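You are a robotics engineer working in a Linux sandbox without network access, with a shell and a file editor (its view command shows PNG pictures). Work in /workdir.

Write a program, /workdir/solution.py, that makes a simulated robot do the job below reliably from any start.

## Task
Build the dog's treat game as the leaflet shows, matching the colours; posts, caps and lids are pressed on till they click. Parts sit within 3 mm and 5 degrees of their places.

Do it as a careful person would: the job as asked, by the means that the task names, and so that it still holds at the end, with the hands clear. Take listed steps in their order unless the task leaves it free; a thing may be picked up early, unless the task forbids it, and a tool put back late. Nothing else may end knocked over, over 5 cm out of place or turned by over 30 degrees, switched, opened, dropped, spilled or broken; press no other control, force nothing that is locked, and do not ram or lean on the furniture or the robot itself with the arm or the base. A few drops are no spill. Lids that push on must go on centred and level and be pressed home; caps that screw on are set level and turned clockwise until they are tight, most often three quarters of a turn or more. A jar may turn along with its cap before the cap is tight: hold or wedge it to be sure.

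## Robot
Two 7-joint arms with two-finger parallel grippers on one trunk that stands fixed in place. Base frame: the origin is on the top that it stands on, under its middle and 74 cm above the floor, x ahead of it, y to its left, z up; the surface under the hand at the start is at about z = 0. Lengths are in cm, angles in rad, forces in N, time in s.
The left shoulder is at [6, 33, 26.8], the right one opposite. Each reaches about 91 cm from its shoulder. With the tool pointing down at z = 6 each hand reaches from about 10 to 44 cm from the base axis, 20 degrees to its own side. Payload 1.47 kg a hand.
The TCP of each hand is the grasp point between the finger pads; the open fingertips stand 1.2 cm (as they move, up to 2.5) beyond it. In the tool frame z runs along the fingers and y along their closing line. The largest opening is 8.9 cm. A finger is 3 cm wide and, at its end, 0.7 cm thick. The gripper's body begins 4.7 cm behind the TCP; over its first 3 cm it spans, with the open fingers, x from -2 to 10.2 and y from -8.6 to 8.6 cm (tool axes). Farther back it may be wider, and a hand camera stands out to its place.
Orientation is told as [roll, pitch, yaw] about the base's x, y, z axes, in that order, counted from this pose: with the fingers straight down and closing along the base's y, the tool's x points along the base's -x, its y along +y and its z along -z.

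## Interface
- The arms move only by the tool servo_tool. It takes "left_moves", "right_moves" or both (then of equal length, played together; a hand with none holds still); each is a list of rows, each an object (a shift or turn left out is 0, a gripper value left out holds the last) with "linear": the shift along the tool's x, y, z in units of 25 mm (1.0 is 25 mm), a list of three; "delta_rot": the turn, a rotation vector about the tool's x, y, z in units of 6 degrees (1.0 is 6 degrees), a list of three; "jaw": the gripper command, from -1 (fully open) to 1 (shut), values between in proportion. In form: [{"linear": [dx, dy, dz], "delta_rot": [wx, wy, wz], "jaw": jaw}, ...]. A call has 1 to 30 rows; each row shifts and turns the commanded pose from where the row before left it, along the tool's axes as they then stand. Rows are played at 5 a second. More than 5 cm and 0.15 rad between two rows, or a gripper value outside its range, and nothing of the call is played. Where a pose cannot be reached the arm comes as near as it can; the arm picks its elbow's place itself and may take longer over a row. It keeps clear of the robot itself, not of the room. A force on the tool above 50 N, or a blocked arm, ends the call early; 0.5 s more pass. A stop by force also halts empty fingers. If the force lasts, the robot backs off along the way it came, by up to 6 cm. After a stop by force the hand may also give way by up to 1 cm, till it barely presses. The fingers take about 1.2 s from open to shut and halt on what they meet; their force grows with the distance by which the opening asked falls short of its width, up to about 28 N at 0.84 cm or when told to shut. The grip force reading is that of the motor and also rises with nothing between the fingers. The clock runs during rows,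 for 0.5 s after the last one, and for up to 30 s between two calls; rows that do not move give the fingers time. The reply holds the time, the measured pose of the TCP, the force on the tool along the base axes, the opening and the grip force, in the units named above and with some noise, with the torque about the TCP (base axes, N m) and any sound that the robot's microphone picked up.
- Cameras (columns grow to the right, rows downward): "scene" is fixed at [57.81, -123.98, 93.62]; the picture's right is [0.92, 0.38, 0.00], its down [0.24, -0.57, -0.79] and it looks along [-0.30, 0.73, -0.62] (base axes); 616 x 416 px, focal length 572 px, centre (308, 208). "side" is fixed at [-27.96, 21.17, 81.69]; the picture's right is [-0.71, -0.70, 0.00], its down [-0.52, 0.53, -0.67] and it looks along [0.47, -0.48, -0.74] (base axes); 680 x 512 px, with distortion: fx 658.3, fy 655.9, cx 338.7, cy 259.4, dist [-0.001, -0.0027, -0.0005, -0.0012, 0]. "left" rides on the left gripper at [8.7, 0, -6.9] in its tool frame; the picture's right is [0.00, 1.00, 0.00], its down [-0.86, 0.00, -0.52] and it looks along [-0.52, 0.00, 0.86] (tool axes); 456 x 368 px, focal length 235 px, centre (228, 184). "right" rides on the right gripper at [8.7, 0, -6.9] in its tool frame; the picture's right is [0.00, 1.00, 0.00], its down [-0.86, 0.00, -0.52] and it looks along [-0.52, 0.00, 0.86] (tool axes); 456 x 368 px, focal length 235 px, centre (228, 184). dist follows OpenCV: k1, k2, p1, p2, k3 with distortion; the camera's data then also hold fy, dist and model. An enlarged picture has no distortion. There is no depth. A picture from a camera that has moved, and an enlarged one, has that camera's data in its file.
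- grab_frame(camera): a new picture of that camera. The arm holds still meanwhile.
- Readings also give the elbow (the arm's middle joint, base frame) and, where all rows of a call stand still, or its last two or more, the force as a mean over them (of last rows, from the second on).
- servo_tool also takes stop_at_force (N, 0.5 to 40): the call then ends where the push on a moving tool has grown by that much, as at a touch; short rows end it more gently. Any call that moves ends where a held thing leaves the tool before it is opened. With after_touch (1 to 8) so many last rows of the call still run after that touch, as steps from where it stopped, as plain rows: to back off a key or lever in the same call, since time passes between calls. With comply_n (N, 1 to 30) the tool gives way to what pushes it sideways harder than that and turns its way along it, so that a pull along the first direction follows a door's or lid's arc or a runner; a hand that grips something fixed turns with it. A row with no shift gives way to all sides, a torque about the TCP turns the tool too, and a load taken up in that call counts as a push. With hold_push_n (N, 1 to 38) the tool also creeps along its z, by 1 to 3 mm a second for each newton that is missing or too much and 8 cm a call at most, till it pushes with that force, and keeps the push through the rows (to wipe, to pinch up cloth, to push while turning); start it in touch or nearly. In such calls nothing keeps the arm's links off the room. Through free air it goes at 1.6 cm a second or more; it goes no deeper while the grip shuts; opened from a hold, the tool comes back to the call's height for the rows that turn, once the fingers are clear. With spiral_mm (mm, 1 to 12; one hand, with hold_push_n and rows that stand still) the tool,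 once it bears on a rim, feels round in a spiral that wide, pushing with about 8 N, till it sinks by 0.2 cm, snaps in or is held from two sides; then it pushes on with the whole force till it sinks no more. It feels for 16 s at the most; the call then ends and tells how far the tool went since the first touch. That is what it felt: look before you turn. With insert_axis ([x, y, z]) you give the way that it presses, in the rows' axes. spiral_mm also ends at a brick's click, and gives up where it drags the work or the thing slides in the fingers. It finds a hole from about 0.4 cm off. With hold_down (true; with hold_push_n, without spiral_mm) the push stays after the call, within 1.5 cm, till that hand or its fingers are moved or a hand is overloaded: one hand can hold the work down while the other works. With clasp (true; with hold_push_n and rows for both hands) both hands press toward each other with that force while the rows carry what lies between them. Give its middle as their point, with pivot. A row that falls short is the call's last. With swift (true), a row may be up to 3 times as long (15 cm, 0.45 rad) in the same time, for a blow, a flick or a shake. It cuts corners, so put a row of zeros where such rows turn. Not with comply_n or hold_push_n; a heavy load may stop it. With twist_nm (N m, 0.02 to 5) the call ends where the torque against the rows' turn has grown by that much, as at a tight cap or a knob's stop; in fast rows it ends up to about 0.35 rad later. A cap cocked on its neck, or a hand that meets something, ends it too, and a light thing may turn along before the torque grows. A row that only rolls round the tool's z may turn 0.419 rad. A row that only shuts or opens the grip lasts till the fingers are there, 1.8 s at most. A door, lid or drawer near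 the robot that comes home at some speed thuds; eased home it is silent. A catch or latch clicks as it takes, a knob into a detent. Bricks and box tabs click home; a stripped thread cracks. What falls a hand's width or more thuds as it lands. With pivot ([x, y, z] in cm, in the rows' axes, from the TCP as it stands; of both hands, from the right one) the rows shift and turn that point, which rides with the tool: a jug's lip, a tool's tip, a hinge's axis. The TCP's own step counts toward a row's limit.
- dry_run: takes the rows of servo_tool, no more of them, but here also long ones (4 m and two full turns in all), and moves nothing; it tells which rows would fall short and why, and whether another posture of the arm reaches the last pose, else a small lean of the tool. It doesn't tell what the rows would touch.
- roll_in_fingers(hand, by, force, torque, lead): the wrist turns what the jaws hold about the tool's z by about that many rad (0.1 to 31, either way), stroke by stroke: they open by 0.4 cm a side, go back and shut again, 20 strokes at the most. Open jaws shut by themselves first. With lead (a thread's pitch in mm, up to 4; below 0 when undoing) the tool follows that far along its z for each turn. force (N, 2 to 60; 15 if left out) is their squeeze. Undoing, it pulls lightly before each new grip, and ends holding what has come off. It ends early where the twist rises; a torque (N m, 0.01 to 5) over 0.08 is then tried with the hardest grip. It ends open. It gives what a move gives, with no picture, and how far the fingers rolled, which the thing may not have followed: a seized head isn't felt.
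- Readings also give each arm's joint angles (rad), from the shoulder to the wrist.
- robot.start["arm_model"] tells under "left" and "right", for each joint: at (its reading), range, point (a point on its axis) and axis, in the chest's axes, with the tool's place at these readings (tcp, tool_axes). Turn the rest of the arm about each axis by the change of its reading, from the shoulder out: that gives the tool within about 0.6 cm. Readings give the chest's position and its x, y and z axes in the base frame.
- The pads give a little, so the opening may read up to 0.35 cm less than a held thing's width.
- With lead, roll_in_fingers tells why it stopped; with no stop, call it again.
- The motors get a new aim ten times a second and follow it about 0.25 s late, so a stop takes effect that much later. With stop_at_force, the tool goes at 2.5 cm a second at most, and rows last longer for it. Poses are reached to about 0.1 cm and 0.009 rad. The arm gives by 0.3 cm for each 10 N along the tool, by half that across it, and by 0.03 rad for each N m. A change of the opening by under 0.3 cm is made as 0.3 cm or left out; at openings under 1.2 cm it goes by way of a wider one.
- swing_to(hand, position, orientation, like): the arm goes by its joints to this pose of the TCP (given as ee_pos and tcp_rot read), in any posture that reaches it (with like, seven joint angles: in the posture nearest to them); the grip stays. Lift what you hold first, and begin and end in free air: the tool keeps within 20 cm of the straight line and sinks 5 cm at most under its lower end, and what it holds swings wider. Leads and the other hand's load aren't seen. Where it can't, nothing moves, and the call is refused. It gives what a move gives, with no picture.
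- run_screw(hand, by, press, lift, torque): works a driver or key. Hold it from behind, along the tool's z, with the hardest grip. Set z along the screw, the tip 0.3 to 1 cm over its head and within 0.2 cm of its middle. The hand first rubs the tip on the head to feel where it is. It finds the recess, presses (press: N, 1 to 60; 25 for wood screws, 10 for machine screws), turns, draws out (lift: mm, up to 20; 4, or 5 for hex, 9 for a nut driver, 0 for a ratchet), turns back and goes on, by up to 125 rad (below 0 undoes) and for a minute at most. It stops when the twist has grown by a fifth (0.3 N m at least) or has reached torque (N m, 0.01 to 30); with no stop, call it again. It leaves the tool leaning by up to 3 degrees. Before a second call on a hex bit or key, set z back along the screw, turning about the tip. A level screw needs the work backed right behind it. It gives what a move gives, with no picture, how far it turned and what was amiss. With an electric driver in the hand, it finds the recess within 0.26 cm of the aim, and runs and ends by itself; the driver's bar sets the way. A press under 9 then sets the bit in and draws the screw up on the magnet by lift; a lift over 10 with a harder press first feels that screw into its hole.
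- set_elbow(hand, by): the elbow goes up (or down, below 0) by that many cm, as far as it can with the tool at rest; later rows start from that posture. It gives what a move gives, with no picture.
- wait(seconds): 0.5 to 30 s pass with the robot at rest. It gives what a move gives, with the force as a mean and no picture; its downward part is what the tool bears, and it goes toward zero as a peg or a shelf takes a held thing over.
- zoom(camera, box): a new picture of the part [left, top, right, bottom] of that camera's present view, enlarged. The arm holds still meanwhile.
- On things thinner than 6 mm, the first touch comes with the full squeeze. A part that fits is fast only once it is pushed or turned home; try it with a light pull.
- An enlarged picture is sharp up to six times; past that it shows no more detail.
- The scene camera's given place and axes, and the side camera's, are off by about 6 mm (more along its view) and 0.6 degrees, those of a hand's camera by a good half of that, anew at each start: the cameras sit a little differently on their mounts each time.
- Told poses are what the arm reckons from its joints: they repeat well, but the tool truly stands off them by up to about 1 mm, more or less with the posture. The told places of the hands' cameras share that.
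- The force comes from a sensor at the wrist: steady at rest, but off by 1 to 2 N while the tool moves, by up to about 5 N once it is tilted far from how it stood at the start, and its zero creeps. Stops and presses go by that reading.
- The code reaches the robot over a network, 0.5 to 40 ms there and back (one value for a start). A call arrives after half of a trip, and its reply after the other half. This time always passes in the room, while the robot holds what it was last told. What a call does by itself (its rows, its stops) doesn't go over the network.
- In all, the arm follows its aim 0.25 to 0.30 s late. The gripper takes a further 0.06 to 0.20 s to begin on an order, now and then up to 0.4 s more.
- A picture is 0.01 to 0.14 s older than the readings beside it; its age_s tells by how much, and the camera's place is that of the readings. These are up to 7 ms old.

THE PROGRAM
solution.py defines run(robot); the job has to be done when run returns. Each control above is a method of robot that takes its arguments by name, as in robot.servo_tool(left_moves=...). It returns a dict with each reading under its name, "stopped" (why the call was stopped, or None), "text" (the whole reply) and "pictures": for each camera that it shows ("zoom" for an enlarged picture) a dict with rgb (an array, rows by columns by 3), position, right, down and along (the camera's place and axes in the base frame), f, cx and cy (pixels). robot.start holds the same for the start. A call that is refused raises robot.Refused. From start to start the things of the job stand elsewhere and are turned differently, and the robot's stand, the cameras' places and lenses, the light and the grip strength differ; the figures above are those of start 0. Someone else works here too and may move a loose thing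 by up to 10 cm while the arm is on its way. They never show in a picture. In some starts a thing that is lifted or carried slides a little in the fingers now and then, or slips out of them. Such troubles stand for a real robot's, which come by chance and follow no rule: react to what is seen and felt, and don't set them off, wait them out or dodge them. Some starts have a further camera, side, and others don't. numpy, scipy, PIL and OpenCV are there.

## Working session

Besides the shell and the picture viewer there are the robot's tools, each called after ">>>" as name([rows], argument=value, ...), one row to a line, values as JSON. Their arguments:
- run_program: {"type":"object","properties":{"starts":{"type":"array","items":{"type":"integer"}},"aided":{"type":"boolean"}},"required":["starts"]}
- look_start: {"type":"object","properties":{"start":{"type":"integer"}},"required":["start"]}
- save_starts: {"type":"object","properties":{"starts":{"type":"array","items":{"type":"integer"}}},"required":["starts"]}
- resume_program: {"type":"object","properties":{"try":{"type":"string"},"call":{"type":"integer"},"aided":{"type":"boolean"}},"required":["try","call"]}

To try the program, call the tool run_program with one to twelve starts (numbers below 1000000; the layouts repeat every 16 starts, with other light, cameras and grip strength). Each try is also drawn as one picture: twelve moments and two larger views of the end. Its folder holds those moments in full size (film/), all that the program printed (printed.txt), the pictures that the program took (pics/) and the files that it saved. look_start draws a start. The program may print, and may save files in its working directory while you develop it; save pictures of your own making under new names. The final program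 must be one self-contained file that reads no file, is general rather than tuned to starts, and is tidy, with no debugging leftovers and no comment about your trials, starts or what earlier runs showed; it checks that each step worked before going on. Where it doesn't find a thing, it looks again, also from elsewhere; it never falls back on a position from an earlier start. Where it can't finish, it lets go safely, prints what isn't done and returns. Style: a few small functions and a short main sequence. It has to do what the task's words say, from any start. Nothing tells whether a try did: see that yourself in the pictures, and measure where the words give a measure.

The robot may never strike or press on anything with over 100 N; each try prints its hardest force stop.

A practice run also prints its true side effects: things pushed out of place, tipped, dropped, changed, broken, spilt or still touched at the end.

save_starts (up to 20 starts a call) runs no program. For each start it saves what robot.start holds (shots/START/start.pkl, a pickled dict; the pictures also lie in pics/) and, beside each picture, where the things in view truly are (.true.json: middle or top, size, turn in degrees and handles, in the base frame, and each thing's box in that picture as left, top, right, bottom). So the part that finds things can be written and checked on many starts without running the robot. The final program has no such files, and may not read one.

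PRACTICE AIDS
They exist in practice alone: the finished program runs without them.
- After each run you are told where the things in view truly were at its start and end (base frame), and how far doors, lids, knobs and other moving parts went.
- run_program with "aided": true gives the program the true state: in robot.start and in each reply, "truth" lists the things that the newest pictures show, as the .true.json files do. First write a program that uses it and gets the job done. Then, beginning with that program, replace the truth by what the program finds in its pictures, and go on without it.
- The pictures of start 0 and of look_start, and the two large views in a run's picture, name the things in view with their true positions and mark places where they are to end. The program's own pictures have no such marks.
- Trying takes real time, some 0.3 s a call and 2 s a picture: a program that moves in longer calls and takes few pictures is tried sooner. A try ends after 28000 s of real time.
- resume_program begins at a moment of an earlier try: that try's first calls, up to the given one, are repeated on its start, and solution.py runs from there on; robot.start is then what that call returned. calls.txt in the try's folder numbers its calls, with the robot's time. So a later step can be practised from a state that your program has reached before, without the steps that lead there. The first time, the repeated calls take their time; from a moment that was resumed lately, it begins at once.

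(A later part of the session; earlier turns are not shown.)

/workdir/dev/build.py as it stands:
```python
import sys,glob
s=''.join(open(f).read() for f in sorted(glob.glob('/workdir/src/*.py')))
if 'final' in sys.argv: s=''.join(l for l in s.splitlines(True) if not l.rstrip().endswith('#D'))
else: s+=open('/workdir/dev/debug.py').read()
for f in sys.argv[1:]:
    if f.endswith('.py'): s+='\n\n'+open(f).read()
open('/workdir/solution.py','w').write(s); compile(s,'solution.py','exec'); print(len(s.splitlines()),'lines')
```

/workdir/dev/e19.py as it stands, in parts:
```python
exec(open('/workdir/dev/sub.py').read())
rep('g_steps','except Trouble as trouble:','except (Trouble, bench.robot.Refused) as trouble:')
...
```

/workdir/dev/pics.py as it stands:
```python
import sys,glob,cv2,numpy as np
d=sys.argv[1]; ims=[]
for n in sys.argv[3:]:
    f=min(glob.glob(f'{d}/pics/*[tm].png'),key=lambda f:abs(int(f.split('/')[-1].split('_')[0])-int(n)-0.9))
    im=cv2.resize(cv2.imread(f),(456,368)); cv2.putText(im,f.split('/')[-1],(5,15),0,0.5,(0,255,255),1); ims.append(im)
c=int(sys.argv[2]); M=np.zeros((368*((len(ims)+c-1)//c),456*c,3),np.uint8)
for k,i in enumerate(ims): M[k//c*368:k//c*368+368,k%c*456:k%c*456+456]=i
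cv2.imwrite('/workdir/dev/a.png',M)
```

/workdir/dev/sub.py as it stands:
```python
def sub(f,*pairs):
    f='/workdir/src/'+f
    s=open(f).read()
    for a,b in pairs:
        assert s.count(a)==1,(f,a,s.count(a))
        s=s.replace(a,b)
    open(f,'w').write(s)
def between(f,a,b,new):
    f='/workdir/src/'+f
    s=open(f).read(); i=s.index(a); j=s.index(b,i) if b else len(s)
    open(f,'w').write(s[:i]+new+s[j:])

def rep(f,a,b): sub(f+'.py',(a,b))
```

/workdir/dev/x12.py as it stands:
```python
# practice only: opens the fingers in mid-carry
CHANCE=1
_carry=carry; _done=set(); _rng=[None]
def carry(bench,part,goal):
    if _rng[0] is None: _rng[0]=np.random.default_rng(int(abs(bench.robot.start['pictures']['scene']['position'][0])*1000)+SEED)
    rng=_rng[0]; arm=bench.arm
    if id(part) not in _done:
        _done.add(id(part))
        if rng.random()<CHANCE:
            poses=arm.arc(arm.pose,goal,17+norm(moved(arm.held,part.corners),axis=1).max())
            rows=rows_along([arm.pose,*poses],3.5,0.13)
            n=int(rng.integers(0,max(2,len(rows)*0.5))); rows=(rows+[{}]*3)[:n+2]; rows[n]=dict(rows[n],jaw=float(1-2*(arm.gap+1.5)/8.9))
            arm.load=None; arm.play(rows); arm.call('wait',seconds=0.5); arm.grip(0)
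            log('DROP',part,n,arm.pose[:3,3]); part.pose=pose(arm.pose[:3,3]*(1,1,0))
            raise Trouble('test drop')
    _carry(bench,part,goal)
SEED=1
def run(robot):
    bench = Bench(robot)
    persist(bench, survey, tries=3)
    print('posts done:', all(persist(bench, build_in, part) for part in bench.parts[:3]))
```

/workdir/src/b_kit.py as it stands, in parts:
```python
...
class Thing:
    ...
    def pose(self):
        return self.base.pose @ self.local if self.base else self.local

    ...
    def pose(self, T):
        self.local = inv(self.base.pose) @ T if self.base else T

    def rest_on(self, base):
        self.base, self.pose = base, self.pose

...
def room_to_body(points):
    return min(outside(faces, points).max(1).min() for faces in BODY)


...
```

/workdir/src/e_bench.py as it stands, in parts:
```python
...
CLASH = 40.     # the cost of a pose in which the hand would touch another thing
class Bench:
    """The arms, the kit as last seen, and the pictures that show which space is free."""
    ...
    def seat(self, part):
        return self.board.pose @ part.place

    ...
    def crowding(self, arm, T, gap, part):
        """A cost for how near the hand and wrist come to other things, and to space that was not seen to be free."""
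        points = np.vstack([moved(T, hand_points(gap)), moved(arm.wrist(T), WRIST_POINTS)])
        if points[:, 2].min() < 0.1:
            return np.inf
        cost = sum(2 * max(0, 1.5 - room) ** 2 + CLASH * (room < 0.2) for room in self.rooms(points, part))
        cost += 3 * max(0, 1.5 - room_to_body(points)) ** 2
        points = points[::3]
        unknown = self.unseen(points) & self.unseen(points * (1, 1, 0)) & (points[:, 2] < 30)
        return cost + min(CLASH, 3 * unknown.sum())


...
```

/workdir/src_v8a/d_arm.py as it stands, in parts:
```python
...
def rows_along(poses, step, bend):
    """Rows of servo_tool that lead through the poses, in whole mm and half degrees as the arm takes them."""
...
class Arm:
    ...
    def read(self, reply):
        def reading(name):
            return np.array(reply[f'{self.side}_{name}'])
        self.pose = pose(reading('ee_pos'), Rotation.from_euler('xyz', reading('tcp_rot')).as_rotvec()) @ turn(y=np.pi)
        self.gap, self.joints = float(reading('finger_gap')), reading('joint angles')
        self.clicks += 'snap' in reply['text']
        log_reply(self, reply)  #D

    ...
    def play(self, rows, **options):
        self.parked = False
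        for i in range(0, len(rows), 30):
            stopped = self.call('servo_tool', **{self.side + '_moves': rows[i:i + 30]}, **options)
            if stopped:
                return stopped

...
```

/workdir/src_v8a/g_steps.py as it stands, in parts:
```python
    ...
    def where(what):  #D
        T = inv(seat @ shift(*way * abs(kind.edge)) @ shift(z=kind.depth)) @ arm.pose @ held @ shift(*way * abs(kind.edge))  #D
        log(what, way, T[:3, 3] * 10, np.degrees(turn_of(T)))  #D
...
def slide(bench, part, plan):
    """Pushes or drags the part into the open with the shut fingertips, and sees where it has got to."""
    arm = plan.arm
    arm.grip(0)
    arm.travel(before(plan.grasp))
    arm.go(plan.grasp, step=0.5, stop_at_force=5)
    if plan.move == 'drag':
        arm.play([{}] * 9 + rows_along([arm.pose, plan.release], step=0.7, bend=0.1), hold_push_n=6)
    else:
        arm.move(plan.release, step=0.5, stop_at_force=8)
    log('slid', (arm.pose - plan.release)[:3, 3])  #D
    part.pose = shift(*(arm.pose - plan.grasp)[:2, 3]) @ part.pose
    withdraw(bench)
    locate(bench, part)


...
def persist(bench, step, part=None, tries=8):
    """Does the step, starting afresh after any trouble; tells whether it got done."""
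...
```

```bash
cd /workdir && cat > /tmp/e1.py <<'EOF'
exec(open('/workdir/dev/sub.py').read())
rep('e_bench','''        cost += 3 * max(0, 1.5 - room_to_body(points)) ** 2
''','''        to_body, to_other_arm = room_to_body(points), norm((points - arm.shoulder * (1, -1, 1))[:, :2], axis=1).min()
        cost += 3 * max(0, 1.5 - to_body) ** 2 + CLASH * (to_body < -1) + 4 * max(0, 14.5 - to_other_arm)
''')
rep('g_steps','''        arm.play([{}] * 9 + rows_along([arm.pose, plan.release], step=0.7, bend=0.1), hold_push_n=6)
''','''        rows = [{}] * 9 + rows_along([arm.pose, plan.release], step=0.7, bend=0.1)
        arm.play(rows, hold_push_n=6, insert_axis=(-arm.pose[2, :3]).tolist())
''')
EOF
python3 /tmp/e1.py; cat dev/t4.py | head -30; (time python3 dev/t4.py > dev/o_new.txt) 2>&1 | grep real; diff dev/o_old.txt dev/o_new.txt | cut -c1-250 | head -40; grep -n " 35[4-9]\.[0-9] s" runs/049_start13/calls.txt; grep -n " 11[3-6]\.[0-9] s" runs/049_start14/calls.txt
```

```text
exec(open('/workdir/dev/lib.py').read())
def log(*a):
    global last; last=a
class R:
    class Refused(Exception): pass
Arm.read=lambda s,r:None; Arm.reaches=lambda s,p:True; Arm.arc=lambda *a:[]; Arm.park=lambda s,c:setattr(s,'parked',True)
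R.start=None
class Free:
    free=np.ones((3,3),np.float32)
    def project(s,p): return np.ones((len(p),2))
for s in map(int,sys.argv[1:]):
    t0=time.time(); b=Bench(R); b.overviews=[Free()]; b.arms[0].parked=True
    f=sorted(glob.glob(f'runs/*_start{s}/trouble1.pkl'))
    if f: b.overviews=load_bench(f[-1])[0].overviews
    for a in b.arms: a.pose=np.eye(4); a.beyond=[]
    tr=truth(s)
    def P(q): return pose([*q['centre'][:2],0],(0,0,np.radians(q['yaw'])))
    b.board.pose=P([t for t in tr if 'board' in t['name']][0])
    for p in b.parts:
        q=[t for t in tr if t['name'].replace('post cap','cap').replace('treat ','')==str(p)][0]; tr.remove(q); p.pose=P(q)
    out=[]
    for p in b.parts:
        try:
            pl=plan_move(b,p,False); pl.arm.parked=False
            if last[3]>2.5 or pl.arm.side=='left' or pl.move!='build': out.append(f"{p.name}{p.colour[0]}/{pl.arm.side[0]}:{last[3]:.0f}{pl.move if pl.move!='build' else ''}(t{np.arccos(min(1,-pl.grasp[2,2])):.2f},w{last[6][3]:.1f})")
        except Trouble as t: out.append(f'{p}:FAIL')
        p.base=b.board; p.pose=b.seat(p)
    print(s,'*' if f else '',*out,f'{time.time()-t0:.0f}s')
real	0m0.385s
1,16d0
< 0  cupg/r:6(t0.00,w2.1) cupg/r:7(t0.60,w1.5) 8s
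< 1  cupg/r:3(t0.00,w2.4) 4s
< 2 * tubep/r:4(t0.30,w1.1) cupg/r:4(t0.00,w2.1) cupg/r:5(t0.00,w-2.4) 7s
< 3 * postr/l:5(t0.00,w0.7) posty/l:6(t0.45,w0.8) postb/l:0(t0.00,w0.9) tubep/l:0(t0.00,w0.7) tubep/l:6(t0.45,w0.9) capr/l:3(t0.00,w0.7) capy/l:7(t0.45,w0.8) capb/l:3(t0.00,w0.9) lido/l:4(t0.15,w0.7) lido/l:25stand(t0.60,w1.3) cupg/l:1(t0.00,w1.5) cu
< 4  cupg/r:8(t0.75,w-1.4) cupg/r:6(t0.00,w-2.1) 9s
< 5  cupg/r:3(t0.00,w-2.5) 4s
< 6  tubep/r:3(t0.30,w1.2) 4s
< 7 * cupg/r:4(t0.30,w1.3) cupg/r:13(t0.90,w-1.7) 6s
< 8  cupg/r:3(t0.00,w2.5) 4s
< 9 * cupg/r:3(t0.00,w-2.4) 5s
< 10 * cupg/r:7(t0.60,w-1.5) cupg/r:7(t0.60,w1.7) 9s
< 11  4s
< 12 * tubep/r:5(t0.30,w-1.6) cupg/r:8(t0.60,w-1.5) cupg/r:7(t0.60,w1.6) 9s
< 13 * cupg/r:5(t0.00,w1.8) cupg/r:9(t0.75,w1.5) 9s
< 14 * cupg/r:7(t0.60,w-1.6) cupg/r:9(t0.75,w1.7) 8s
< 15  cupg/r:4(t0.00,w2.4) 4s
229:229 354.0 s wait
230:230 355.6 s servo_tool
231:231 357.6 s wait
74:74 113.0 s wait
75:75 114.3 s servo_tool
76:76 116.3 s wait
```

```bash
cd /workdir && python3 dev/t4.py $(seq 0 15) > dev/o_new.txt; diff <(sed 's/ [0-9]*s$//; s/\* //; s/  */ /g' dev/o_old.txt) <(sed 's/ [0-9]*s$//; s/\* //; s/  */ /g' dev/o_new.txt) | cut -c1-330; cat > dev/x13.py <<'EOF'
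def run(robot):
    bench = Bench(robot)
    persist(bench, survey, tries=3)
    print('posts done:', all(persist(bench, build_in, part) for part in bench.parts[:NPARTS]))
NPARTS=2
EOF
python3 dev/build.py dev/x13.py
```

```text
1c1
< 0 cupg/r:6(t0.00,w2.1) cupg/r:7(t0.60,w1.5)
---
> 0 postr/r:3(t0.15,w1.0) cupg/r:6(t0.00,w2.1) cupg/r:7(t0.60,w1.5)
4c4
< 3 postr/l:5(t0.00,w0.7) posty/l:6(t0.45,w0.8) postb/l:0(t0.00,w0.9) tubep/l:0(t0.00,w0.7) tubep/l:6(t0.45,w0.9) capr/l:3(t0.00,w0.7) capy/l:7(t0.45,w0.8) capb/l:3(t0.00,w0.9) lido/l:4(t0.15,w0.7) lido/l:25stand(t0.60,w1.3) cupg/l:1(t0.00,w1.5) cupg/l:2(t0.00,w1.6) cupg/l:2(t0.00,w1.7)
---
> 3 postr/l:5(t0.00,w0.7) posty/l:6(t0.45,w0.8) postb/l:0(t0.00,w0.9) tubep/l:0(t0.00,w0.7) tubep/l:6(t0.45,w0.9) capr/l:3(t0.00,w0.7) capy/l:7(t0.45,w0.8) capb/l:3(t0.00,w0.9) lido/l:4(t0.15,w0.7) lido/l:25stand(t0.60,w1.3) cupg/l:1(t0.00,w1.5) cupg/l:2(t0.00,w1.6) cupg/l:5(t0.15,w-1.5)
7c7
< 6 tubep/r:3(t0.30,w1.2)
---
> 6 postr/r:7(t0.00,w-0.5) tubep/r:3(t0.30,w1.2)
10,11c10,11
< 9 cupg/r:3(t0.00,w-2.4)
< 10 cupg/r:7(t0.60,w-1.5) cupg/r:7(t0.60,w1.7)
---
> 9 postr/r:11(t0.00,w1.3) cupg/r:3(t0.00,w-2.4)
> 10 postr/r:3(t0.15,w0.9) cupg/r:7(t0.60,w-1.5) cupg/r:7(t0.60,w1.7)
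13c13
< 12 tubep/r:5(t0.30,w-1.6) cupg/r:8(t0.60,w-1.5) cupg/r:7(t0.60,w1.6)
---
> 12 postr/r:5(t0.00,w-0.6) tubep/r:5(t0.30,w-1.6) cupg/r:8(t0.60,w-1.5) cupg/r:7(t0.60,w1.6)
1512 lines
```

>>> resume_program(try="049_start13", call=230, aided=true)

```text
start 13: the program ran to its end; ended at 891 s after 377 calls; force stops 0; side effects: none; picture: runs/050_start13/film.png
truly, at the start (base frame, cm): treat game board middle [25.8, -22.1, 1.4], turned -92.0 degrees; green cup middle [36.2, -43.4, 2.3], turned 86.0 degrees; green cup middle [31.0, -56.7, 2.3], turned 86.0 degrees; green cup middle [30.9, -68.7, 2.3], turned 93.0 degrees; treat tube middle [19.6, -45.2, 5.0], turned -87.0 degrees; treat tube middle [22.0, -57.2, 5.0], turned -82.0 degrees; red post middle [8.4, 6.3, 6.0], turned -56.0 degrees; red post cap middle [17.0, 7.8, 1.0], turned -98.0 degrees; yellow post middle [9.1, -7.3, 6.0], turned -124.0 degrees; yellow post cap middle [20.1, -3.2, 1.0], turned -94.0 degrees; blue post middle [8.5, -15.0, 6.0], turned -67.0 degrees; blue post cap middle [29.9, 1.0, 1.0], turned -88.0 degrees; orange lid middle [41.3, 2.3, 0.8], turned 72.0 degrees; orange lid middle [40.3, 10.6, 0.8], turned 64.0 degrees; leaflet middle [55.0, -24.6, 13.3], turned -81.0 degrees
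truly, at the end (base frame, cm): treat game board middle [25.2, -18.6, 2.4], turned -95.0 degrees; green cup middle [36.2, -43.4, 2.3], turned 86.0 degrees; green cup middle [31.0, -56.7, 2.3], turned 86.0 degrees; green cup middle [30.9, -68.7, 2.3], turned 93.0 degrees; treat tube middle [19.6, -45.2, 5.0], turned -87.0 degrees; treat tube middle [22.0, -57.2, 5.0], turned -82.0 degrees; red post middle [30.3, -9.7, 8.2], turned 85.0 degrees; red post cap middle [17.0, 7.8, 1.0], turned -98.0 degrees; yellow post middle [6.2, 2.4, 1.5], turned -170.0 degrees; yellow post cap middle [20.9, -2.7, 1.0], turned -73.0 degrees; blue post middle [8.5, -15.0, 6.0], turned -67.0 degrees; blue post cap middle [29.9, 1.0, 1.0], turned -88.0 degrees; orange lid middle [41.3, 2.3, 0.8], turned 72.0 degrees; orange lid middle [40.3, 10.6, 0.8], turned 64.0 degrees; leaflet middle [55.0, -24.6, 13.3], turned -81.0 degrees
red post: it is stuck
red post: it is stuck
red post: it did not click
red post: it was not made out in the hand
red post: it was not made out in the hand
red post: it was not made out
red post: it is stuck
red post: it is stuck
posts done: False
```

```bash
cd /workdir && cat > dev/x13.py <<'EOF'
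def run(robot):
    bench = Bench(robot)
    persist(bench, survey, tries=3)
    for part in bench.parts[:BUILT]:
        part.pose = bench.seat(part); part.rest_on(bench.board); part.clicked = bool(part.kind.press_gap); part.done = True
    print('posts done:', all(part.done or persist(bench, build_in, part) for part in bench.parts[:NPARTS]))
EOF
echo "BUILT=1; NPARTS=2" > /tmp/p.py; python3 dev/build.py dev/x13.py /tmp/p.py
```

```text
1516 lines
```

>>> resume_program(try="049_start13", call=230, aided=true)

```text
start 13: the program ran to its end; ended at 771 s after 253 calls; force stops 0; side effects: none; picture: runs/051_start13/film.png
truly, at the start (base frame, cm): treat game board middle [25.8, -22.1, 1.4], turned -92.0 degrees; green cup middle [36.2, -43.4, 2.3], turned 86.0 degrees; green cup middle [31.0, -56.7, 2.3], turned 86.0 degrees; green cup middle [30.9, -68.7, 2.3], turned 93.0 degrees; treat tube middle [19.6, -45.2, 5.0], turned -87.0 degrees; treat tube middle [22.0, -57.2, 5.0], turned -82.0 degrees; red post middle [8.4, 6.3, 6.0], turned -56.0 degrees; red post cap middle [17.0, 7.8, 1.0], turned -98.0 degrees; yellow post middle [9.1, -7.3, 6.0], turned -124.0 degrees; yellow post cap middle [20.1, -3.2, 1.0], turned -94.0 degrees; blue post middle [8.5, -15.0, 6.0], turned -67.0 degrees; blue post cap middle [29.9, 1.0, 1.0], turned -88.0 degrees; orange lid middle [41.3, 2.3, 0.8], turned 72.0 degrees; orange lid middle [40.3, 10.6, 0.8], turned 64.0 degrees; leaflet middle [55.0, -24.6, 13.3], turned -81.0 degrees
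truly, at the end (base frame, cm): treat game board middle [25.8, -22.1, 1.4], turned -92.0 degrees; green cup middle [36.2, -43.4, 2.3], turned 86.0 degrees; green cup middle [31.0, -56.7, 2.3], turned 86.0 degrees; green cup middle [30.9, -68.7, 2.3], turned 93.0 degrees; treat tube middle [19.6, -45.2, 5.0], turned -87.0 degrees; treat tube middle [22.0, -57.2, 5.0], turned -82.0 degrees; red post middle [30.1, -12.6, 6.9], turned 88.0 degrees; red post cap middle [17.0, 7.8, 1.0], turned -98.0 degrees; yellow post middle [29.8, -22.2, 6.9], turned -92.0 degrees; yellow post cap middle [21.8, -2.5, 1.0], turned -73.0 degrees; blue post middle [8.5, -15.0, 6.0], turned -67.0 degrees; blue post cap middle [29.9, 1.0, 1.0], turned -88.0 degrees; orange lid middle [41.3, 2.3, 0.8], turned 72.0 degrees; orange lid middle [40.3, 10.6, 0.8], turned 64.0 degrees; leaflet middle [55.0, -24.6, 13.3], turned -81.0 degrees
posts done: True
```

```bash
cd /workdir && cat > dev/lg.sh <<'EOF'
#!/bin/bash
cut -c1-${2:-190} runs/$1/log.txt | grep -v '^   search\|^find\|^orient\|^error\|^over\|^dipped\|^righted\|^lowered\|board 0\.\|^mount\|^carry\|^   dry 11' | sed -E 's/; another posture.*//; s/ hand would fall short: row [0-9, ]*\(row [0-9]+//; s/ +/ /g'
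EOF
chmod +x dev/lg.sh; dev/lg.sh 051_start13
```

```text
fit#4 t=463.8 yellow post 0.90 [6.18 2.33 1.49] 10.47 [ 7.27 -3.58 1.51][89.5 -8.63 -7.81]
 truth yellow post [-0.02 -0.07 -0.01] 90 90
===== yellow post
 dry 16 right: the arm would meet the robot's body; short by 9.0 cm and 0.0 rad
no reach right 45.91 [26.97 1.51 3.61 1.63 0.6 0.04] [39.96 1.53 3.61 1.61 0.6 0.02] False
 dry 16 left: the arm would meet the robot's body; short by 8.3 cm and 0.0 rad
no reach left 48.92 [39.11 -1.53 3.61 -1.61 -0.6 0.02] [26.12 -1.51 3.61 -1.63 -0.6 0.04] False
plan yellow post left 51.93 drag [29.7 -1.53 6.38 -0.83 -0.44 -0.41] [25.47 -1.33 6.38 -1.03 -0.51 -0.31]
slid [-4.93 -5.03 -0.46]
fit#6 t=523.4 yellow post 0.95 [6.24 2.37 1.2 ] 10.59 [ 7.35 -3.53 1.22][89.58 -8.32 -8.31]
 truth yellow post [ 0.04 -0.03 -0.3 ] 90 90
plan yellow post right 51.41 drag [36.39 1.54 6.38 2.39 0.41 0.44] [41.78 1.42 6.38 2.5 0.36 0.48]
slid [ 0.09 -0.01 -0.97]
fit#8 t=591.3 yellow post 0.94 [8.38 5.57 1.45] 9.46 [ 9.37 -0.35 1.53][89.03 -7.24 -7.6 ]
 truth yellow post [-0.02 -0.03 -0.05] 90 91
plan yellow post left 42.40 stand [23.38 -1.5 2.89 0.09 -0.01 0.15] [36. -0.74 2.89 1.84 -0.14 -0.04]
fit#9 t=608.9 yellow post 0.91 [8.4 5.64 1.49] 9.20
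plan yellow post left 29.39 stand [23.31 -1.5 2.89 0.09 -0.01 0.15] [36. -0.74 2.89 1.84 -0.14 -0.04]
last look 1.00 0.10
set down [-0.04 -0.12 0.5 ] [0.58 0.05 0.13 2.66 0.35 0.42 1.49]
plan yellow post left 18.62 stand [36.35 -0.77 3.11 -1.26 0.5 0.16] [36. -0.74 11.42 -1.3 -1.01 -0.28]
fit#10 t=654.7 yellow post 0.95 [34.41 12.27 1.49] 152.91
plan yellow post left 9.93 stand [36.42 -0.78 3.11 -1.27 0.5 0.16] [36. -0.74 11.42 -1.3 -1.01 -0.28]
last look 0.95 0.08
set down [-0.02 0.01 0.06] [ 1.15 0.19 -0.96 2.5 1.16 1.37 -2.66]
plan yellow post left 0.50 build [36.47 -0.78 11.43 0.31 -0. -0. ] [60.12 -1.16 12.32 -0.44 -0. -0. ]
fit#12 t=722.3 yellow post 0.96 [31.85 7.42 5.99] 153.07
plan yellow post left -9.49 build [36.37 -0.78 11.43 0.31 0. 0. ] [60.1 -1.16 12.34 -0.44 0. -0. ]
last look 0.96 0.06
fit#13 t=741.3 yellow post 0.81 [ 29.87 -22.17 20.79] 88.44 [-0.06 0.06 11.43][ -0.16 -0.38 -179.85] [ 0.05 -0.02 11.39][ 0. -0.18 179.92]
 ! t=766.6 stopped in row 18 (left hand): the force on the tool changed by as much as was asked; the commanded pose now l ['heard: snap']
pressed 22 0.04 1
fit#17 t=768.8 yellow post 0.91 [ 29.86 -22.21 6.91] 88.34
```

```bash
cd /workdir && cat dev/debug.py | sed -n 1,22p; grep -n "^4[89][0-9]\.\|^50[0-9]\.\|^5[56][0-9]\." runs/051_start13/moves.txt | cut -c1-330 | head -40
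```

```text
# ---- debugging
np.set_printoptions(precision=2,suppress=True,linewidth=200)
_L={'n':0,'t':0,'truth':[],'pic':0}
def log(*a):
    with open('log.txt','a') as f: f.write(' '.join(f'{x:.2f}' if isinstance(x,(float,np.floating)) else str(x) for x in a)+'\n')
def log_reply(arm,r):
    _L['t']=r['time_s']; _L['truth']=r.get('truth') or _L['truth']
    extra=[l for l in r['text'].split('\n') if not l.startswith(('left','right','chest','time_s','truth','stopped')) and l.strip()]
    h=arm.side
    with open('moves.txt','a') as f: f.write(f"t={r['time_s']} {h} p={r[h+'_ee_pos']} F={r[h+'_force']} gap={r[h+'_finger_gap']} q={r[h+'_joint angles']} el={r[h+'_elbow']} {(r['stopped'] or '')[:200]} {extra}\n")
    if (r['stopped'] and 'as much as was asked' not in r['stopped']) or any('heard' in e for e in extra): log('   !',f"t={r['time_s']}",(r['stopped'] or '')[:110],[e[:80] for e in extra if 'heard' in e])
def log_fit(bench,thing,views,share,*Ts):
    _L['pic']+=1
    log(f"fit#{_L['pic']} t={_L['t']}",thing,share,thing.centre(),np.degrees(heading_of(thing.pose[:,0])),*[f"{T[:3,3]}{np.degrees(turn_of(T if T[2,2]>0 else turn(x=np.pi)@T))}" for T in Ts])
    if thing.name!='board' and _L['truth'] and len(views)==3:
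        t=min(_L['truth'],key=lambda t:norm(thing.centre()-t['centre'])); log('    truth',t['name'],thing.centre()-t['centre'],t['tilt'],round(np.degrees(np.arccos(np.clip(thing.pose[2,2],-1,1)))))
    v=views[-1]; im=np.clip(v.rgb,0,255).astype(np.uint8)[...,::-1].copy()
    for c,P,n in v.outline(thing,bench.others(thing)):
        for u in v.project(moved(thing.pose,P)): cv2.circle(im,tuple(int(k) for k in np.round(u)),1,(255,0,255),-1)
    cv2.imwrite(f"fit{_L['pic']:03d}.jpg",im)
```

```bash
cd /workdir && grep "^t=4[89][0-9]\.\|^t=50[0-9]\.\|^t=5[5-7][0-9]\." runs/051_start13/moves.txt | cut -c1-420 | head -24
```

```text
t=482.7 left p=[33.23, 39.98, 45.03] F=[-0.3, 0.1, 0.0] gap=0.0 q=[-0.091, -0.565, -0.096, 1.904, -0.051, 1.798, 0.063] el=[-5.29, 32.51, 54.31]  []
t=489.3 left p=[10.7, 6.96, 16.72] F=[0.9, 0.4, 0.3] gap=0.0 q=[1.016, -0.846, -0.052, 2.995, 0.672, 0.983, -1.752] el=[-3.5, 48.91, 50.09]  []
t=490.0 left p=[10.7, 6.99, 13.73] F=[0.9, 0.3, 0.7] gap=0.0 q=[1.054, -0.763, -0.063, 3.039, 0.733, 0.866, -1.834] el=[-1.79, 47.5, 51.6]  []
t=494.2 left p=[7.19, 3.2, 6.39] F=[0.7, 0.5, 0.6] gap=0.0 q=[1.401, -0.298, -0.054, 2.969, 1.346, 0.501, -2.241] el=[5.7, 36.6, 56.3]  []
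t=495.3 left p=[7.2, 3.24, 5.92] F=[0.8, 0.6, 0.5] gap=0.0 q=[1.407, -0.274, -0.056, 2.962, 1.381, 0.496, -2.279] el=[5.79, 35.9, 56.4]  []
t=497.3 left p=[7.2, 3.24, 5.93] F=[0.6, 0.6, 0.3] gap=0.0 q=[1.407, -0.274, -0.056, 2.962, 1.381, 0.496, -2.279] el=[5.79, 35.9, 56.4]  []
t=498.2 left p=[8.8, 4.88, 9.18] F=[1.1, 0.2, 0.7] gap=0.0 q=[1.269, -0.508, -0.066, 3.037, 1.04, 0.606, -2.032] el=[3.4, 42.3, 55.01]  []
t=500.2 left p=[8.79, 4.92, 30.98] F=[1.1, 0.2, 0.6] gap=0.0 q=[1.051, -0.935, -0.026, 2.662, 0.586, 1.297, -1.454] el=[-4.08, 50.8, 48.4]  []
t=501.0 left p=[8.79, 4.9, 30.96] F=[1.1, 0.4, 0.6] gap=0.0 q=[1.052, -0.934, -0.026, 2.662, 0.586, 1.297, -1.456] el=[-4.0, 50.79, 48.42]  []
t=501.8 left p=[8.79, 4.9, 30.96] F=[1.1, 0.3, 0.7] gap=0.0 q=[1.051, -0.934, -0.026, 2.662, 0.586, 1.297, -1.456] el=[-4.0, 50.79, 48.42]  []
t=502.7 left p=[8.76, 4.86, 35.98] F=[0.6, 0.5, 0.5] gap=0.0 q=[1.054, -0.911, -0.035, 2.515, 0.564, 1.401, -1.389] el=[-3.71, 50.39, 48.88]  []
t=506.8 left p=[22.48, -13.29, 36.04] F=[-0.1, 0.0, 0.7] gap=0.0 q=[0.578, -0.368, 0.559, 2.136, 0.304, 0.869, -0.223] el=[-0.9, 34.1, 55.7]  []
t=507.9 left p=[22.48, -13.26, 36.04] F=[0.1, 0.0, 0.6] gap=0.0 q=[0.578, -0.368, 0.559, 2.138, 0.305, 0.869, -0.223] el=[-0.89, 34.19, 55.68]  []
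t=509.4 left p=[22.57, -13.3, 36.08] F=[0.6, -0.3, 0.3] gap=0.0 q=[0.927, -0.316, 0.262, 2.142, 0.134, 0.843, -0.099] el=[2.3, 35.58, 56.19]  []
t=554.5 right p=[12.28, 8.31, 5.41] F=[-0.3, -0.3, 0.4] gap=0.0 q=[1.944, 0.653, -0.771, 1.883, 0.642, 1.447, -3.081] el=[1.81, -12.31, 47.79]  []
t=556.5 right p=[12.27, 8.32, 5.43] F=[-0.2, -0.2, 0.3] gap=0.0 q=[1.909, 0.63, -0.726, 1.887, 0.616, 1.429, -3.06] el=[2.51, -12.6, 48.21]  []
t=557.6 right p=[13.87, 9.88, 8.67] F=[-0.2, -0.2, 0.3] gap=0.0 q=[1.859, 0.621, -0.724, 1.784, 0.576, 1.522, -3.035] el=[3.59, -12.6, 48.4]  []
t=559.5 right p=[13.83, 9.86, 31.05] F=[-0.3, -0.3, 0.6] gap=0.0 q=[1.854, 0.41, -0.812, 1.403, 0.459, 2.026, -2.847] el=[5.49, -17.5, 52.21]  []
t=560.6 right p=[13.86, 9.85, 31.07] F=[-0.2, -0.1, 0.5] gap=0.0 q=[1.676, 0.354, -0.562, 1.41, 0.387, 1.991, -2.782] el=[7.32, -18.49, 52.79]  []
t=561.3 right p=[13.87, 9.85, 31.05] F=[-0.3, -0.1, 0.4] gap=0.0 q=[1.677, 0.354, -0.564, 1.412, 0.389, 1.991, -2.782] el=[7.32, -18.49, 52.79]  []
t=562.2 right p=[13.87, 9.85, 31.05] F=[-0.3, -0.1, 0.3] gap=0.0 q=[1.677, 0.354, -0.564, 1.412, 0.389, 1.991, -2.782] el=[7.32, -18.49, 52.79]  []
t=563.1 right p=[13.83, 9.9, 36.01] F=[-0.4, -0.2, 0.4] gap=0.0 q=[1.623, 0.379, -0.539, 1.229, 0.408, 2.14, -2.744] el=[7.88, -17.9, 52.42]  []
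t=569.6 right p=[35.81, -13.38, 35.92] F=[-0.2, 0.6, 0.1] gap=0.0 q=[1.332, -0.435, -0.592, 1.991, -0.195, 1.583, -0.024] el=[6.9, -41.9, 55.21]  []
t=571.0 right p=[36.69, -16.36, 35.88] F=[-0.1, 0.6, 0.4] gap=0.0 q=[1.208, -0.496, -0.532, 2.051, -0.232, 1.552, 0.243] el=[5.01, -43.21, 54.7]  []
```

```bash
cd /workdir && echo "BUILT=0; NPARTS=1" > /tmp/p.py; python3 dev/build.py dev/x13.py /tmp/p.py
```

```text
1516 lines
```

>>> resume_program(try="049_start14", call=75, aided=true)

```text
start 14: the program ran to its end; ended at 545 s after 260 calls; force stops 0; side effects: none; picture: runs/052_start14/film.png
truly, at the start (base frame, cm): treat game board middle [24.0, -26.5, 1.4], turned -92.0 degrees; green cup middle [38.2, -35.4, 2.3], turned 62.0 degrees; green cup middle [39.3, -44.3, 2.3], turned 94.0 degrees; green cup middle [33.6, -66.3, 2.3], turned 117.0 degrees; treat tube middle [16.7, -48.6, 5.0], turned -58.0 degrees; treat tube middle [14.0, -62.6, 5.0], turned -85.0 degrees; red post middle [12.4, 9.9, 6.0], turned -83.0 degrees; red post cap middle [21.5, 11.0, 1.0], turned -113.0 degrees; yellow post middle [9.3, -6.2, 6.0], turned -61.0 degrees; yellow post cap middle [41.3, -6.8, 1.0], turned -77.0 degrees; blue post middle [15.0, -7.2, 6.0], turned -61.0 degrees; blue post cap middle [22.6, -6.9, 1.0], turned -103.0 degrees; orange lid middle [37.5, 2.9, 0.8], turned 98.0 degrees; orange lid middle [46.2, 9.8, 0.8], turned 105.0 degrees; leaflet middle [59.2, -32.8, 13.3], turned -83.0 degrees
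truly, at the end (base frame, cm): treat game board middle [24.1, -26.5, 1.4], turned -92.0 degrees; green cup middle [38.2, -35.4, 2.3], turned 62.0 degrees; green cup middle [39.3, -44.3, 2.3], turned 94.0 degrees; green cup middle [33.6, -66.3, 2.3], turned 117.0 degrees; treat tube middle [16.7, -48.6, 5.0], turned -58.0 degrees; treat tube middle [14.0, -62.6, 5.0], turned -85.0 degrees; red post middle [28.3, -17.0, 6.9], turned 88.0 degrees; red post cap middle [21.5, 11.0, 1.0], turned -113.0 degrees; yellow post middle [9.3, -6.2, 6.0], turned -61.0 degrees; yellow post cap middle [41.3, -6.8, 1.0], turned -77.0 degrees; blue post middle [15.0, -7.2, 6.0], turned -61.0 degrees; blue post cap middle [22.6, -6.9, 1.0], turned -103.0 degrees; orange lid middle [37.5, 2.9, 0.8], turned 98.0 degrees; orange lid middle [46.2, 9.8, 0.8], turned 105.0 degrees; leaflet middle [59.2, -32.8, 13.3], turned -83.0 degrees
red post: it is not where it was
red post: it slipped out of the fingers
red post: it slipped out of the fingers
posts done: True
```

```bash
cd /workdir && dev/lg.sh 052_start14
```

```text
fit#5 t=222.9 red post 0.99 [7.68 5.16 4.17] -151.01 [10.67 9.67 1.58][ 66.35 45.6 -118.45]
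 truth red post [-0.02 -0.04 0.07] 65 64
===== red post
plan red post right 36.10 stand [39.14 1.5 4.91 2.59 0.49 0.39] [49. -1.22 4.71 1.3 0.58 -0.16]
fit#6 t=240.1 red post 0.95 [7.74 5.27 4.18] -150.45
plan red post right 26.12 stand [39.26 1.5 4.91 2.6 0.49 0.4 ] [49. -1.22 4.71 1.3 0.58 -0.16]
last look 0.97 0.05
set down [ 0.02 -0.02 1.34] [-0.94 0.41 -0.52 2.15 1.09 0.94 -2.31]
plan red post right 13.37 stand [51.18 -1.09 5.81 1.17 -0.48 0.2 ] [49. -1.22 11.45 1.3 1. -0.28]
TROUBLE 1 t=287.6 red post it is not where it was
fit#8 t=323.8 red post 0.96 [ 24.8 -78.8 1.61] 94.45 [ 18.82 -79.27 1.62][-66.89 72.55 -72.46]
 truth red post [-0. -0. 0.11] 90 90
===== red post
plan red post right 13.33 stand [51.43 -1.08 3.11 1.16 -0.48 0.21] [49. -1.22 11.42 1.3 1.01 -0.28]
fit#9 t=334.7 red post 0.97 [ 24.84 -78.8 1.49] 94.42
plan red post right 3.34 stand [51.45 -1.08 3.11 1.16 -0.48 0.21] [49. -1.22 11.42 1.3 1.01 -0.28]
last look 0.97 0.15
 ! t=351.0 stopped in row 6 (right hand): the held thing left the tool; the commanded pose is now the measured one ['heard: thud']
TROUBLE 2 t=351.0 red post it slipped out of the fingers
fit#11 t=381.9 red post 0.97 [ 28.85 -75.6 1.64] 103.37 [ 23.01 -76.98 1.67][-61.9 78.93 -78.87]
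 truth red post [-0.05 0. 0.14] 90 90
===== red post
plan red post right 19.15 stand [50.1 -0.97 3.06 -1.94 -0.7 0.27] [49. -1.36 11.68 -1.3 0.79 0.22]
fit#12 t=395.2 red post 0.88 [ 28.87 -75.62 1.49] 103.29
plan red post right 8.95 stand [50.13 -0.97 3.06 -1.94 -0.7 0.27] [49. -1.36 11.68 -1.3 0.79 0.22]
last look 0.91 0.07
 ! t=409.3 stopped in row 5 (right hand): the held thing left the tool; the commanded pose is now the measured one []
TROUBLE 3 t=409.3 red post it slipped out of the fingers
fit#14 t=443.6 red post 0.94 [ 34.38 -76.45 1.67] 102.47 [ 28.4 -76.86 1.66][-125.31 -4.46 -125.37]
 truth red post [-0.02 -0.05 0.17] 90 90
===== red post
plan red post right 20.47 stand [54.75 -0.91 3.11 0.97 -0.43 0.29] [49. -1.5 11.42 -1.3 -1.01 -0.28]
fit#15 t=454.2 red post 0.97 [ 34.46 -76.46 1.49] 175.30
plan red post right 10.45 stand [54.81 -0.9 3.11 0.97 -0.43 0.29] [49. -1.5 11.42 -1.3 -1.01 -0.28]
last look 0.98 0.16
set down [ 0. -0.06 0.19] [-1. 0.4 -0.11 2.11 -1.12 1.2 2.44]
plan red post right 0.10 build [49.46 -1.53 11.43 0.3 0. 0. ] [27.31 0.63 12.28 -0.65 -0.01 0. ]
fit#16 t=493.7 red post 0.97 [ 8.15 -82.23 5.99] 18.93
plan red post right -9.90 build [49.28 -1.53 11.43 0.29 -0. -0. ] [27.31 0.63 12.28 -0.65 -0.01 0. ]
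last look 0.96 0.08
fit#17 t=514.3 red post 0.74 [ 27.78 -17.07 20.2 ] 88.74 [-0.13 0.01 11.58][ 0.27 0.47 90.04] [-0.09 -0.03 11.44][ 0.23 -0.05 90.01]
 ! t=540.9 stopped in row 16 (right hand): the force on the tool changed by as much as was asked; the commanded pose now ['heard: snap']
pressed 22 0.11 1
fit#21 t=543.2 red post 0.87 [ 28.34 -17.01 6.83] 88.09
```

```bash
cd /workdir && grep "^t=34[2-9]\.\|^t=35[0-3]\.\|^t=40[2-9]\.\|^t=41[0-1]\." runs/052_start14/moves.txt | cut -c1-220; python3 dev/pics.py runs/052_start14 4 $(awk '$2>330 && $2<446 && $4=="grab_frame"{print $1}' runs/052_start14/calls.txt | head -8)
```

```text
t=342.0 right p=[32.32, -78.33, 6.52] F=[-0.6, 0.3, 0.2] gap=4.96 q=[-1.045, 0.62, 0.208, 1.682, -0.562, 1.241, -0.644] el=[17.6, -50.81, 47.7]  []
t=344.4 right p=[30.21, -78.37, 3.12] F=[-0.9, 0.4, 0.6] gap=4.96 q=[-1.065, 0.644, 0.182, 1.751, -0.59, 1.145, -0.625] el=[17.31, -51.52, 47.1]  []
t=345.7 right p=[30.2, -78.38, 3.11] F=[-0.9, 0.1, 0.7] gap=3.0 q=[-1.065, 0.644, 0.182, 1.751, -0.59, 1.145, -0.625] el=[17.31, -51.52, 47.1]  []
t=347.5 right p=[30.21, -78.35, 6.14] F=[-0.9, 0.2, -0.2] gap=3.0 q=[-1.066, 0.586, 0.187, 1.751, -0.565, 1.194, -0.658] el=[16.79, -50.52, 48.4]  []
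t=349.5 right p=[30.18, -78.36, 28.86] F=[-0.6, 0.2, -0.3] gap=3.0 q=[-1.019, 0.356, 0.176, 1.435, -0.468, 1.679, -0.897] el=[14.71, -45.41, 52.52]  []
t=351.0 right p=[28.53, -78.62, 28.92] F=[-0.4, 0.9, 0.1] gap=0.0 q=[-1.206, 0.185, 0.154, 1.625, -0.122, 1.431, -1.105] el=[10.5, -42.49, 54.6] stopped in row 6 (right hand): the held thing left the tool; the commanded 
t=353.0 right p=[28.52, -78.63, 28.92] F=[-0.5, 0.5, 0.1] gap=0.0 q=[-1.204, 0.185, 0.152, 1.625, -0.124, 1.431, -1.103] el=[10.5, -42.49, 54.6]  []
t=353.9 right p=[28.52, -78.63, 28.92] F=[-0.4, 0.5, 0.3] gap=0.0 q=[-1.204, 0.185, 0.152, 1.625, -0.124, 1.431, -1.103] el=[10.5, -42.49, 54.6]  []
t=404.3 right p=[34.39, -74.32, 3.02] F=[-0.9, 0.2, 0.8] gap=4.96 q=[-0.922, 0.744, 0.258, 1.662, -0.763, 1.382, 2.616] el=[21.31, -50.99, 44.91]  []
t=405.7 right p=[34.42, -74.31, 3.03] F=[-0.6, 0.4, 0.8] gap=3.0 q=[-0.922, 0.744, 0.258, 1.662, -0.763, 1.382, 2.616] el=[21.31, -50.99, 44.91]  []
t=407.6 right p=[34.43, -74.27, 5.99] F=[-1.2, 0.0, 0.2] gap=3.0 q=[-0.918, 0.684, 0.258, 1.669, -0.74, 1.419, 2.583] el=[20.71, -49.99, 46.29]  []
t=409.3 right p=[34.47, -74.19, 20.91] F=[-0.8, 0.0, 0.8] gap=0.0 q=[-0.908, 0.468, 0.278, 1.569, -0.67, 1.669, 2.403] el=[18.0, -46.09, 50.69] stopped in row 5 (right hand): the held thing left the tool; the commanded p
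t=411.3 right p=[34.47, -74.19, 20.91] F=[-0.7, 0.1, 0.8] gap=0.0 q=[-0.908, 0.469, 0.278, 1.567, -0.67, 1.669, 2.403] el=[18.09, -46.1, 50.68]  []
```

View /workdir/dev/a.png

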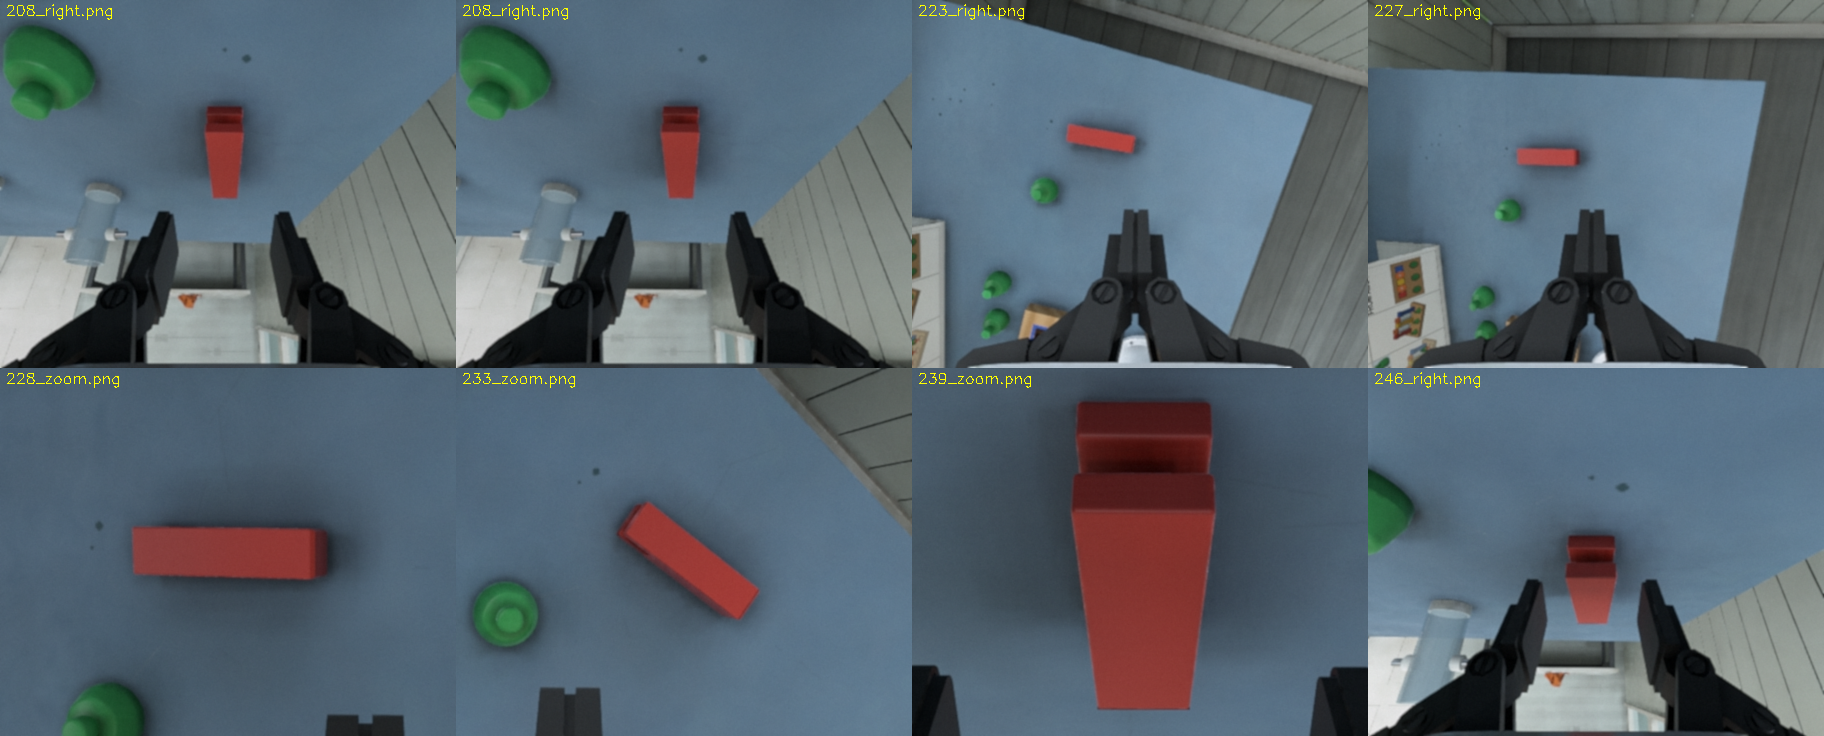

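```bash
cd /workdir && cat > dev/t44.py <<'EOF'
import glob,re,collections
C=collections.Counter();S=collections.Counter();where=collections.defaultdict(list)
for f in sorted(glob.glob('runs/*/log.txt')):
    plan=None;cur=None;head=None
    for l in open(f):
        m=re.match(r'plan (.*?) (left|right) \S+ (\w+) \[([^\]]*)\]',l)
        if m: plan=(m[1].split()[-1],m[3],float(m[4].split()[2]))
        m=re.match(r'orient (.*?) \[([^\]]*)\]',l)
        if l.startswith('last look') and plan:
            cur=(plan[0],plan[1],'lying' if plan[0] in('post','tube') and plan[2]<6 else ''); C[cur]+=1
        if 'slipped out' in l and cur: S[cur]+=1; where[cur].append(f.split('/')[1])
for k in sorted(C): print(k,C[k],S[k],where[k] if k[1]!='build' else '')
EOF
python3 dev/t44.py
```

```text
('cap', 'False', '') 18 2 ['017_start0', '017_start7']
('cap', 'True', '') 77 0 []
('cap', 'build', '') 68 1 
('cap', 'stand', '') 4 2 ['029_start77', '029_start77']
('cup', 'False', '') 62 3 ['018_start14', '018_start7', '018_start7']
('cup', 'True', '') 61 2 ['017_start0', '024_start72']
('cup', 'build', '') 70 4 
('cup', 'stand', '') 3 0 []
('lid', 'False', '') 68 4 ['024_start68', '024_start68', '024_start68', '024_start68']
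('lid', 'True', '') 58 1 ['024_start73']
('lid', 'build', '') 52 2 
('lid', 'stand', '') 6 0 []
('post', 'False', '') 5 0 []
('post', 'False', 'lying') 58 4 ['024_start69', '024_start69', '024_start71', '024_start73']
('post', 'True', '') 110 3 ['018_start7', '024_start71', '024_start73']
('post', 'build', '') 108 4 
('post', 'stand', '') 2 0 []
('post', 'stand', 'lying') 48 10 ['025_start71', '025_start71', '025_start71', '027_start69', '028_start69', '042_start5010', '043_start5010', '049_start10', '052_start14', '052_start14']
('tube', 'False', 'lying') 23 1 ['024_start72']
('tube', 'True', '') 62 1 ['024_start68']
('tube', 'build', '') 48 4 
('tube', 'stand', 'lying') 10 0 []
```

```bash
cd /workdir && cat > dev/t44.py <<'EOF'
import glob,re,collections,numpy as np
for f in sorted(glob.glob('runs/*/log.txt')):
    plan=None;cur=None;head=None;out=[]
    for l in open(f):
        m=re.match(r'fit#\d+ t=\S+ \w+ post \S+ \[[^\]]*\] (\S+)',l)
        if m: head=float(m[1])
        m=re.match(r'plan (.*?) (left|right) \S+ (\w+) \[([^\]]*)\]',l)
        if m: plan=(m[1].split()[-1],m[3],[float(x) for x in m[4].split()])
        if l.startswith('last look') and plan:
            p=plan[2]
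            if plan[0]=='post' and p[2]<4 and plan[1]=='stand':
                d=(np.degrees(p[1]+p[3])-head)%180
                out.append(('H' if abs(d-90)<8 else 'V')+f'{np.hypot(p[4],p[5]):.1f}')
            else: out.append('.')
        if 'slipped out' in l and out: out[-1]+='!'
    if any(o[0]!='.' for o in out): print(f.split('/')[1],' '.join(out))
EOF
python3 dev/t44.py
```

```text
025_start71 V0.2 V0.5 V0.6! V0.5! V0.0! V0.5 .
027_start69 H0.1 H0.5 . . H0.0 H0.6! H0.5 .
028_start69 H0.0 H0.6! H0.5 .
037_start108 .! H0.5 . . H0.5 . . . . . . . . . . .
042_start5010 V0.1 V0.0!
043_start5010 . . .! .! V0.5 .
049_start10 . H0.3 H0.5 . . . V0.6! V0.5 . . H0.5 .
049_start13 . H0.0 H0.5 . .
049_start2 . V0.0 V0.5 . . V0.0 V0.5 . . H0.8 .
049_start4 . V0.3 V0.5 . . V0.6 . V0.0 V0.5 V0.5 .
049_start9 . H0.6 . . . . . H0.6 .
051_start13 H0.2 H0.5 .
052_start14 . H0.5! H0.8! V0.5 .
```

```bash
cd /workdir && cat > dev/t44.py <<'EOF'
import glob,re,collections,numpy as np
for f in sorted(glob.glob('runs/*/log.txt')):
    plan=None;cur=None;c=None;out=[]
    for l in open(f):
        m=re.match(r'fit#\d+ t=\S+ \w+ post \S+ \[([^\]]*)\]',l)
        if m: c=np.array(m[1].split(),float)
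        m=re.match(r'plan (.*?) (left|right) \S+ (\w+) \[([^\]]*)\]',l)
        if m: plan=(m[1].split()[-1],m[3],[float(x) for x in m[4].split()],m[2])
        if l.startswith('last look') and plan:
            p=plan[2]
            if plan[0]=='post' and p[2]<4 and plan[1]=='stand':
                xy=np.array([6+p[0]*np.cos(p[1]),(33 if plan[3]=='left' else -33)+p[0]*np.sin(p[1])])
                out.append(f'{np.linalg.norm(xy-c[:2]):.1f}')
            else: out.append('.')
        if 'slipped out' in l and out: out[-1]+='!'
    if any(o[0]!='.' for o in out): print(f.split('/')[1],' '.join(out))
EOF
python3 dev/t44.py; grep -c . /dev/null; for d in runs/041_start* runs/03[5-9]_start*; do n=$(grep -c slipped $d/printed.txt); [ $n -gt 0 ] && echo -n "$d:$n "; done
```

```text
025_start71 4.1 5.5 5.4! 5.4! 4.5! 5.5 .
027_start69 0.8 0.4 . . 0.6 0.6! 0.5 .
028_start69 0.6 5.5! 5.5 .
037_start108 .! 5.3 . . 5.3 . . . . . . . . . . .
042_start5010 4.8 4.4!
043_start5010 . . .! .! 0.4 .
049_start10 . 1.1 5.4 . . . 5.6! 5.3 . . 5.3 .
049_start13 . 0.6 0.4 . .
049_start2 . 0.7 5.5 . . 4.3 5.3 . . 5.6 .
049_start4 . 3.9 5.3 . . 0.5 . 0.6 1.4 0.6 .
049_start9 . 5.5 . . . . . 0.5 .
051_start13 4.2 5.5 .
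052_start14 . 5.4! 5.6! 5.6 .
0
runs/041_start5001:1 runs/041_start5002:1 runs/041_start5003:1 runs/041_start5004:2 runs/041_start5010:1 runs/036_start81:1 runs/037_start103:2 runs/037_start108:1 runs/037_start110:1 runs/037_start116:3 runs/037_start96:1 runs/038_start4001:1 runs/038_start4002:1 runs/038_start4005:1 runs/038_start4008:4 
```

```bash
cd /workdir && echo "SEED=2" > /tmp/p.py; python3 dev/build.py dev/x12.py /tmp/p.py
```

```text
1531 lines
```

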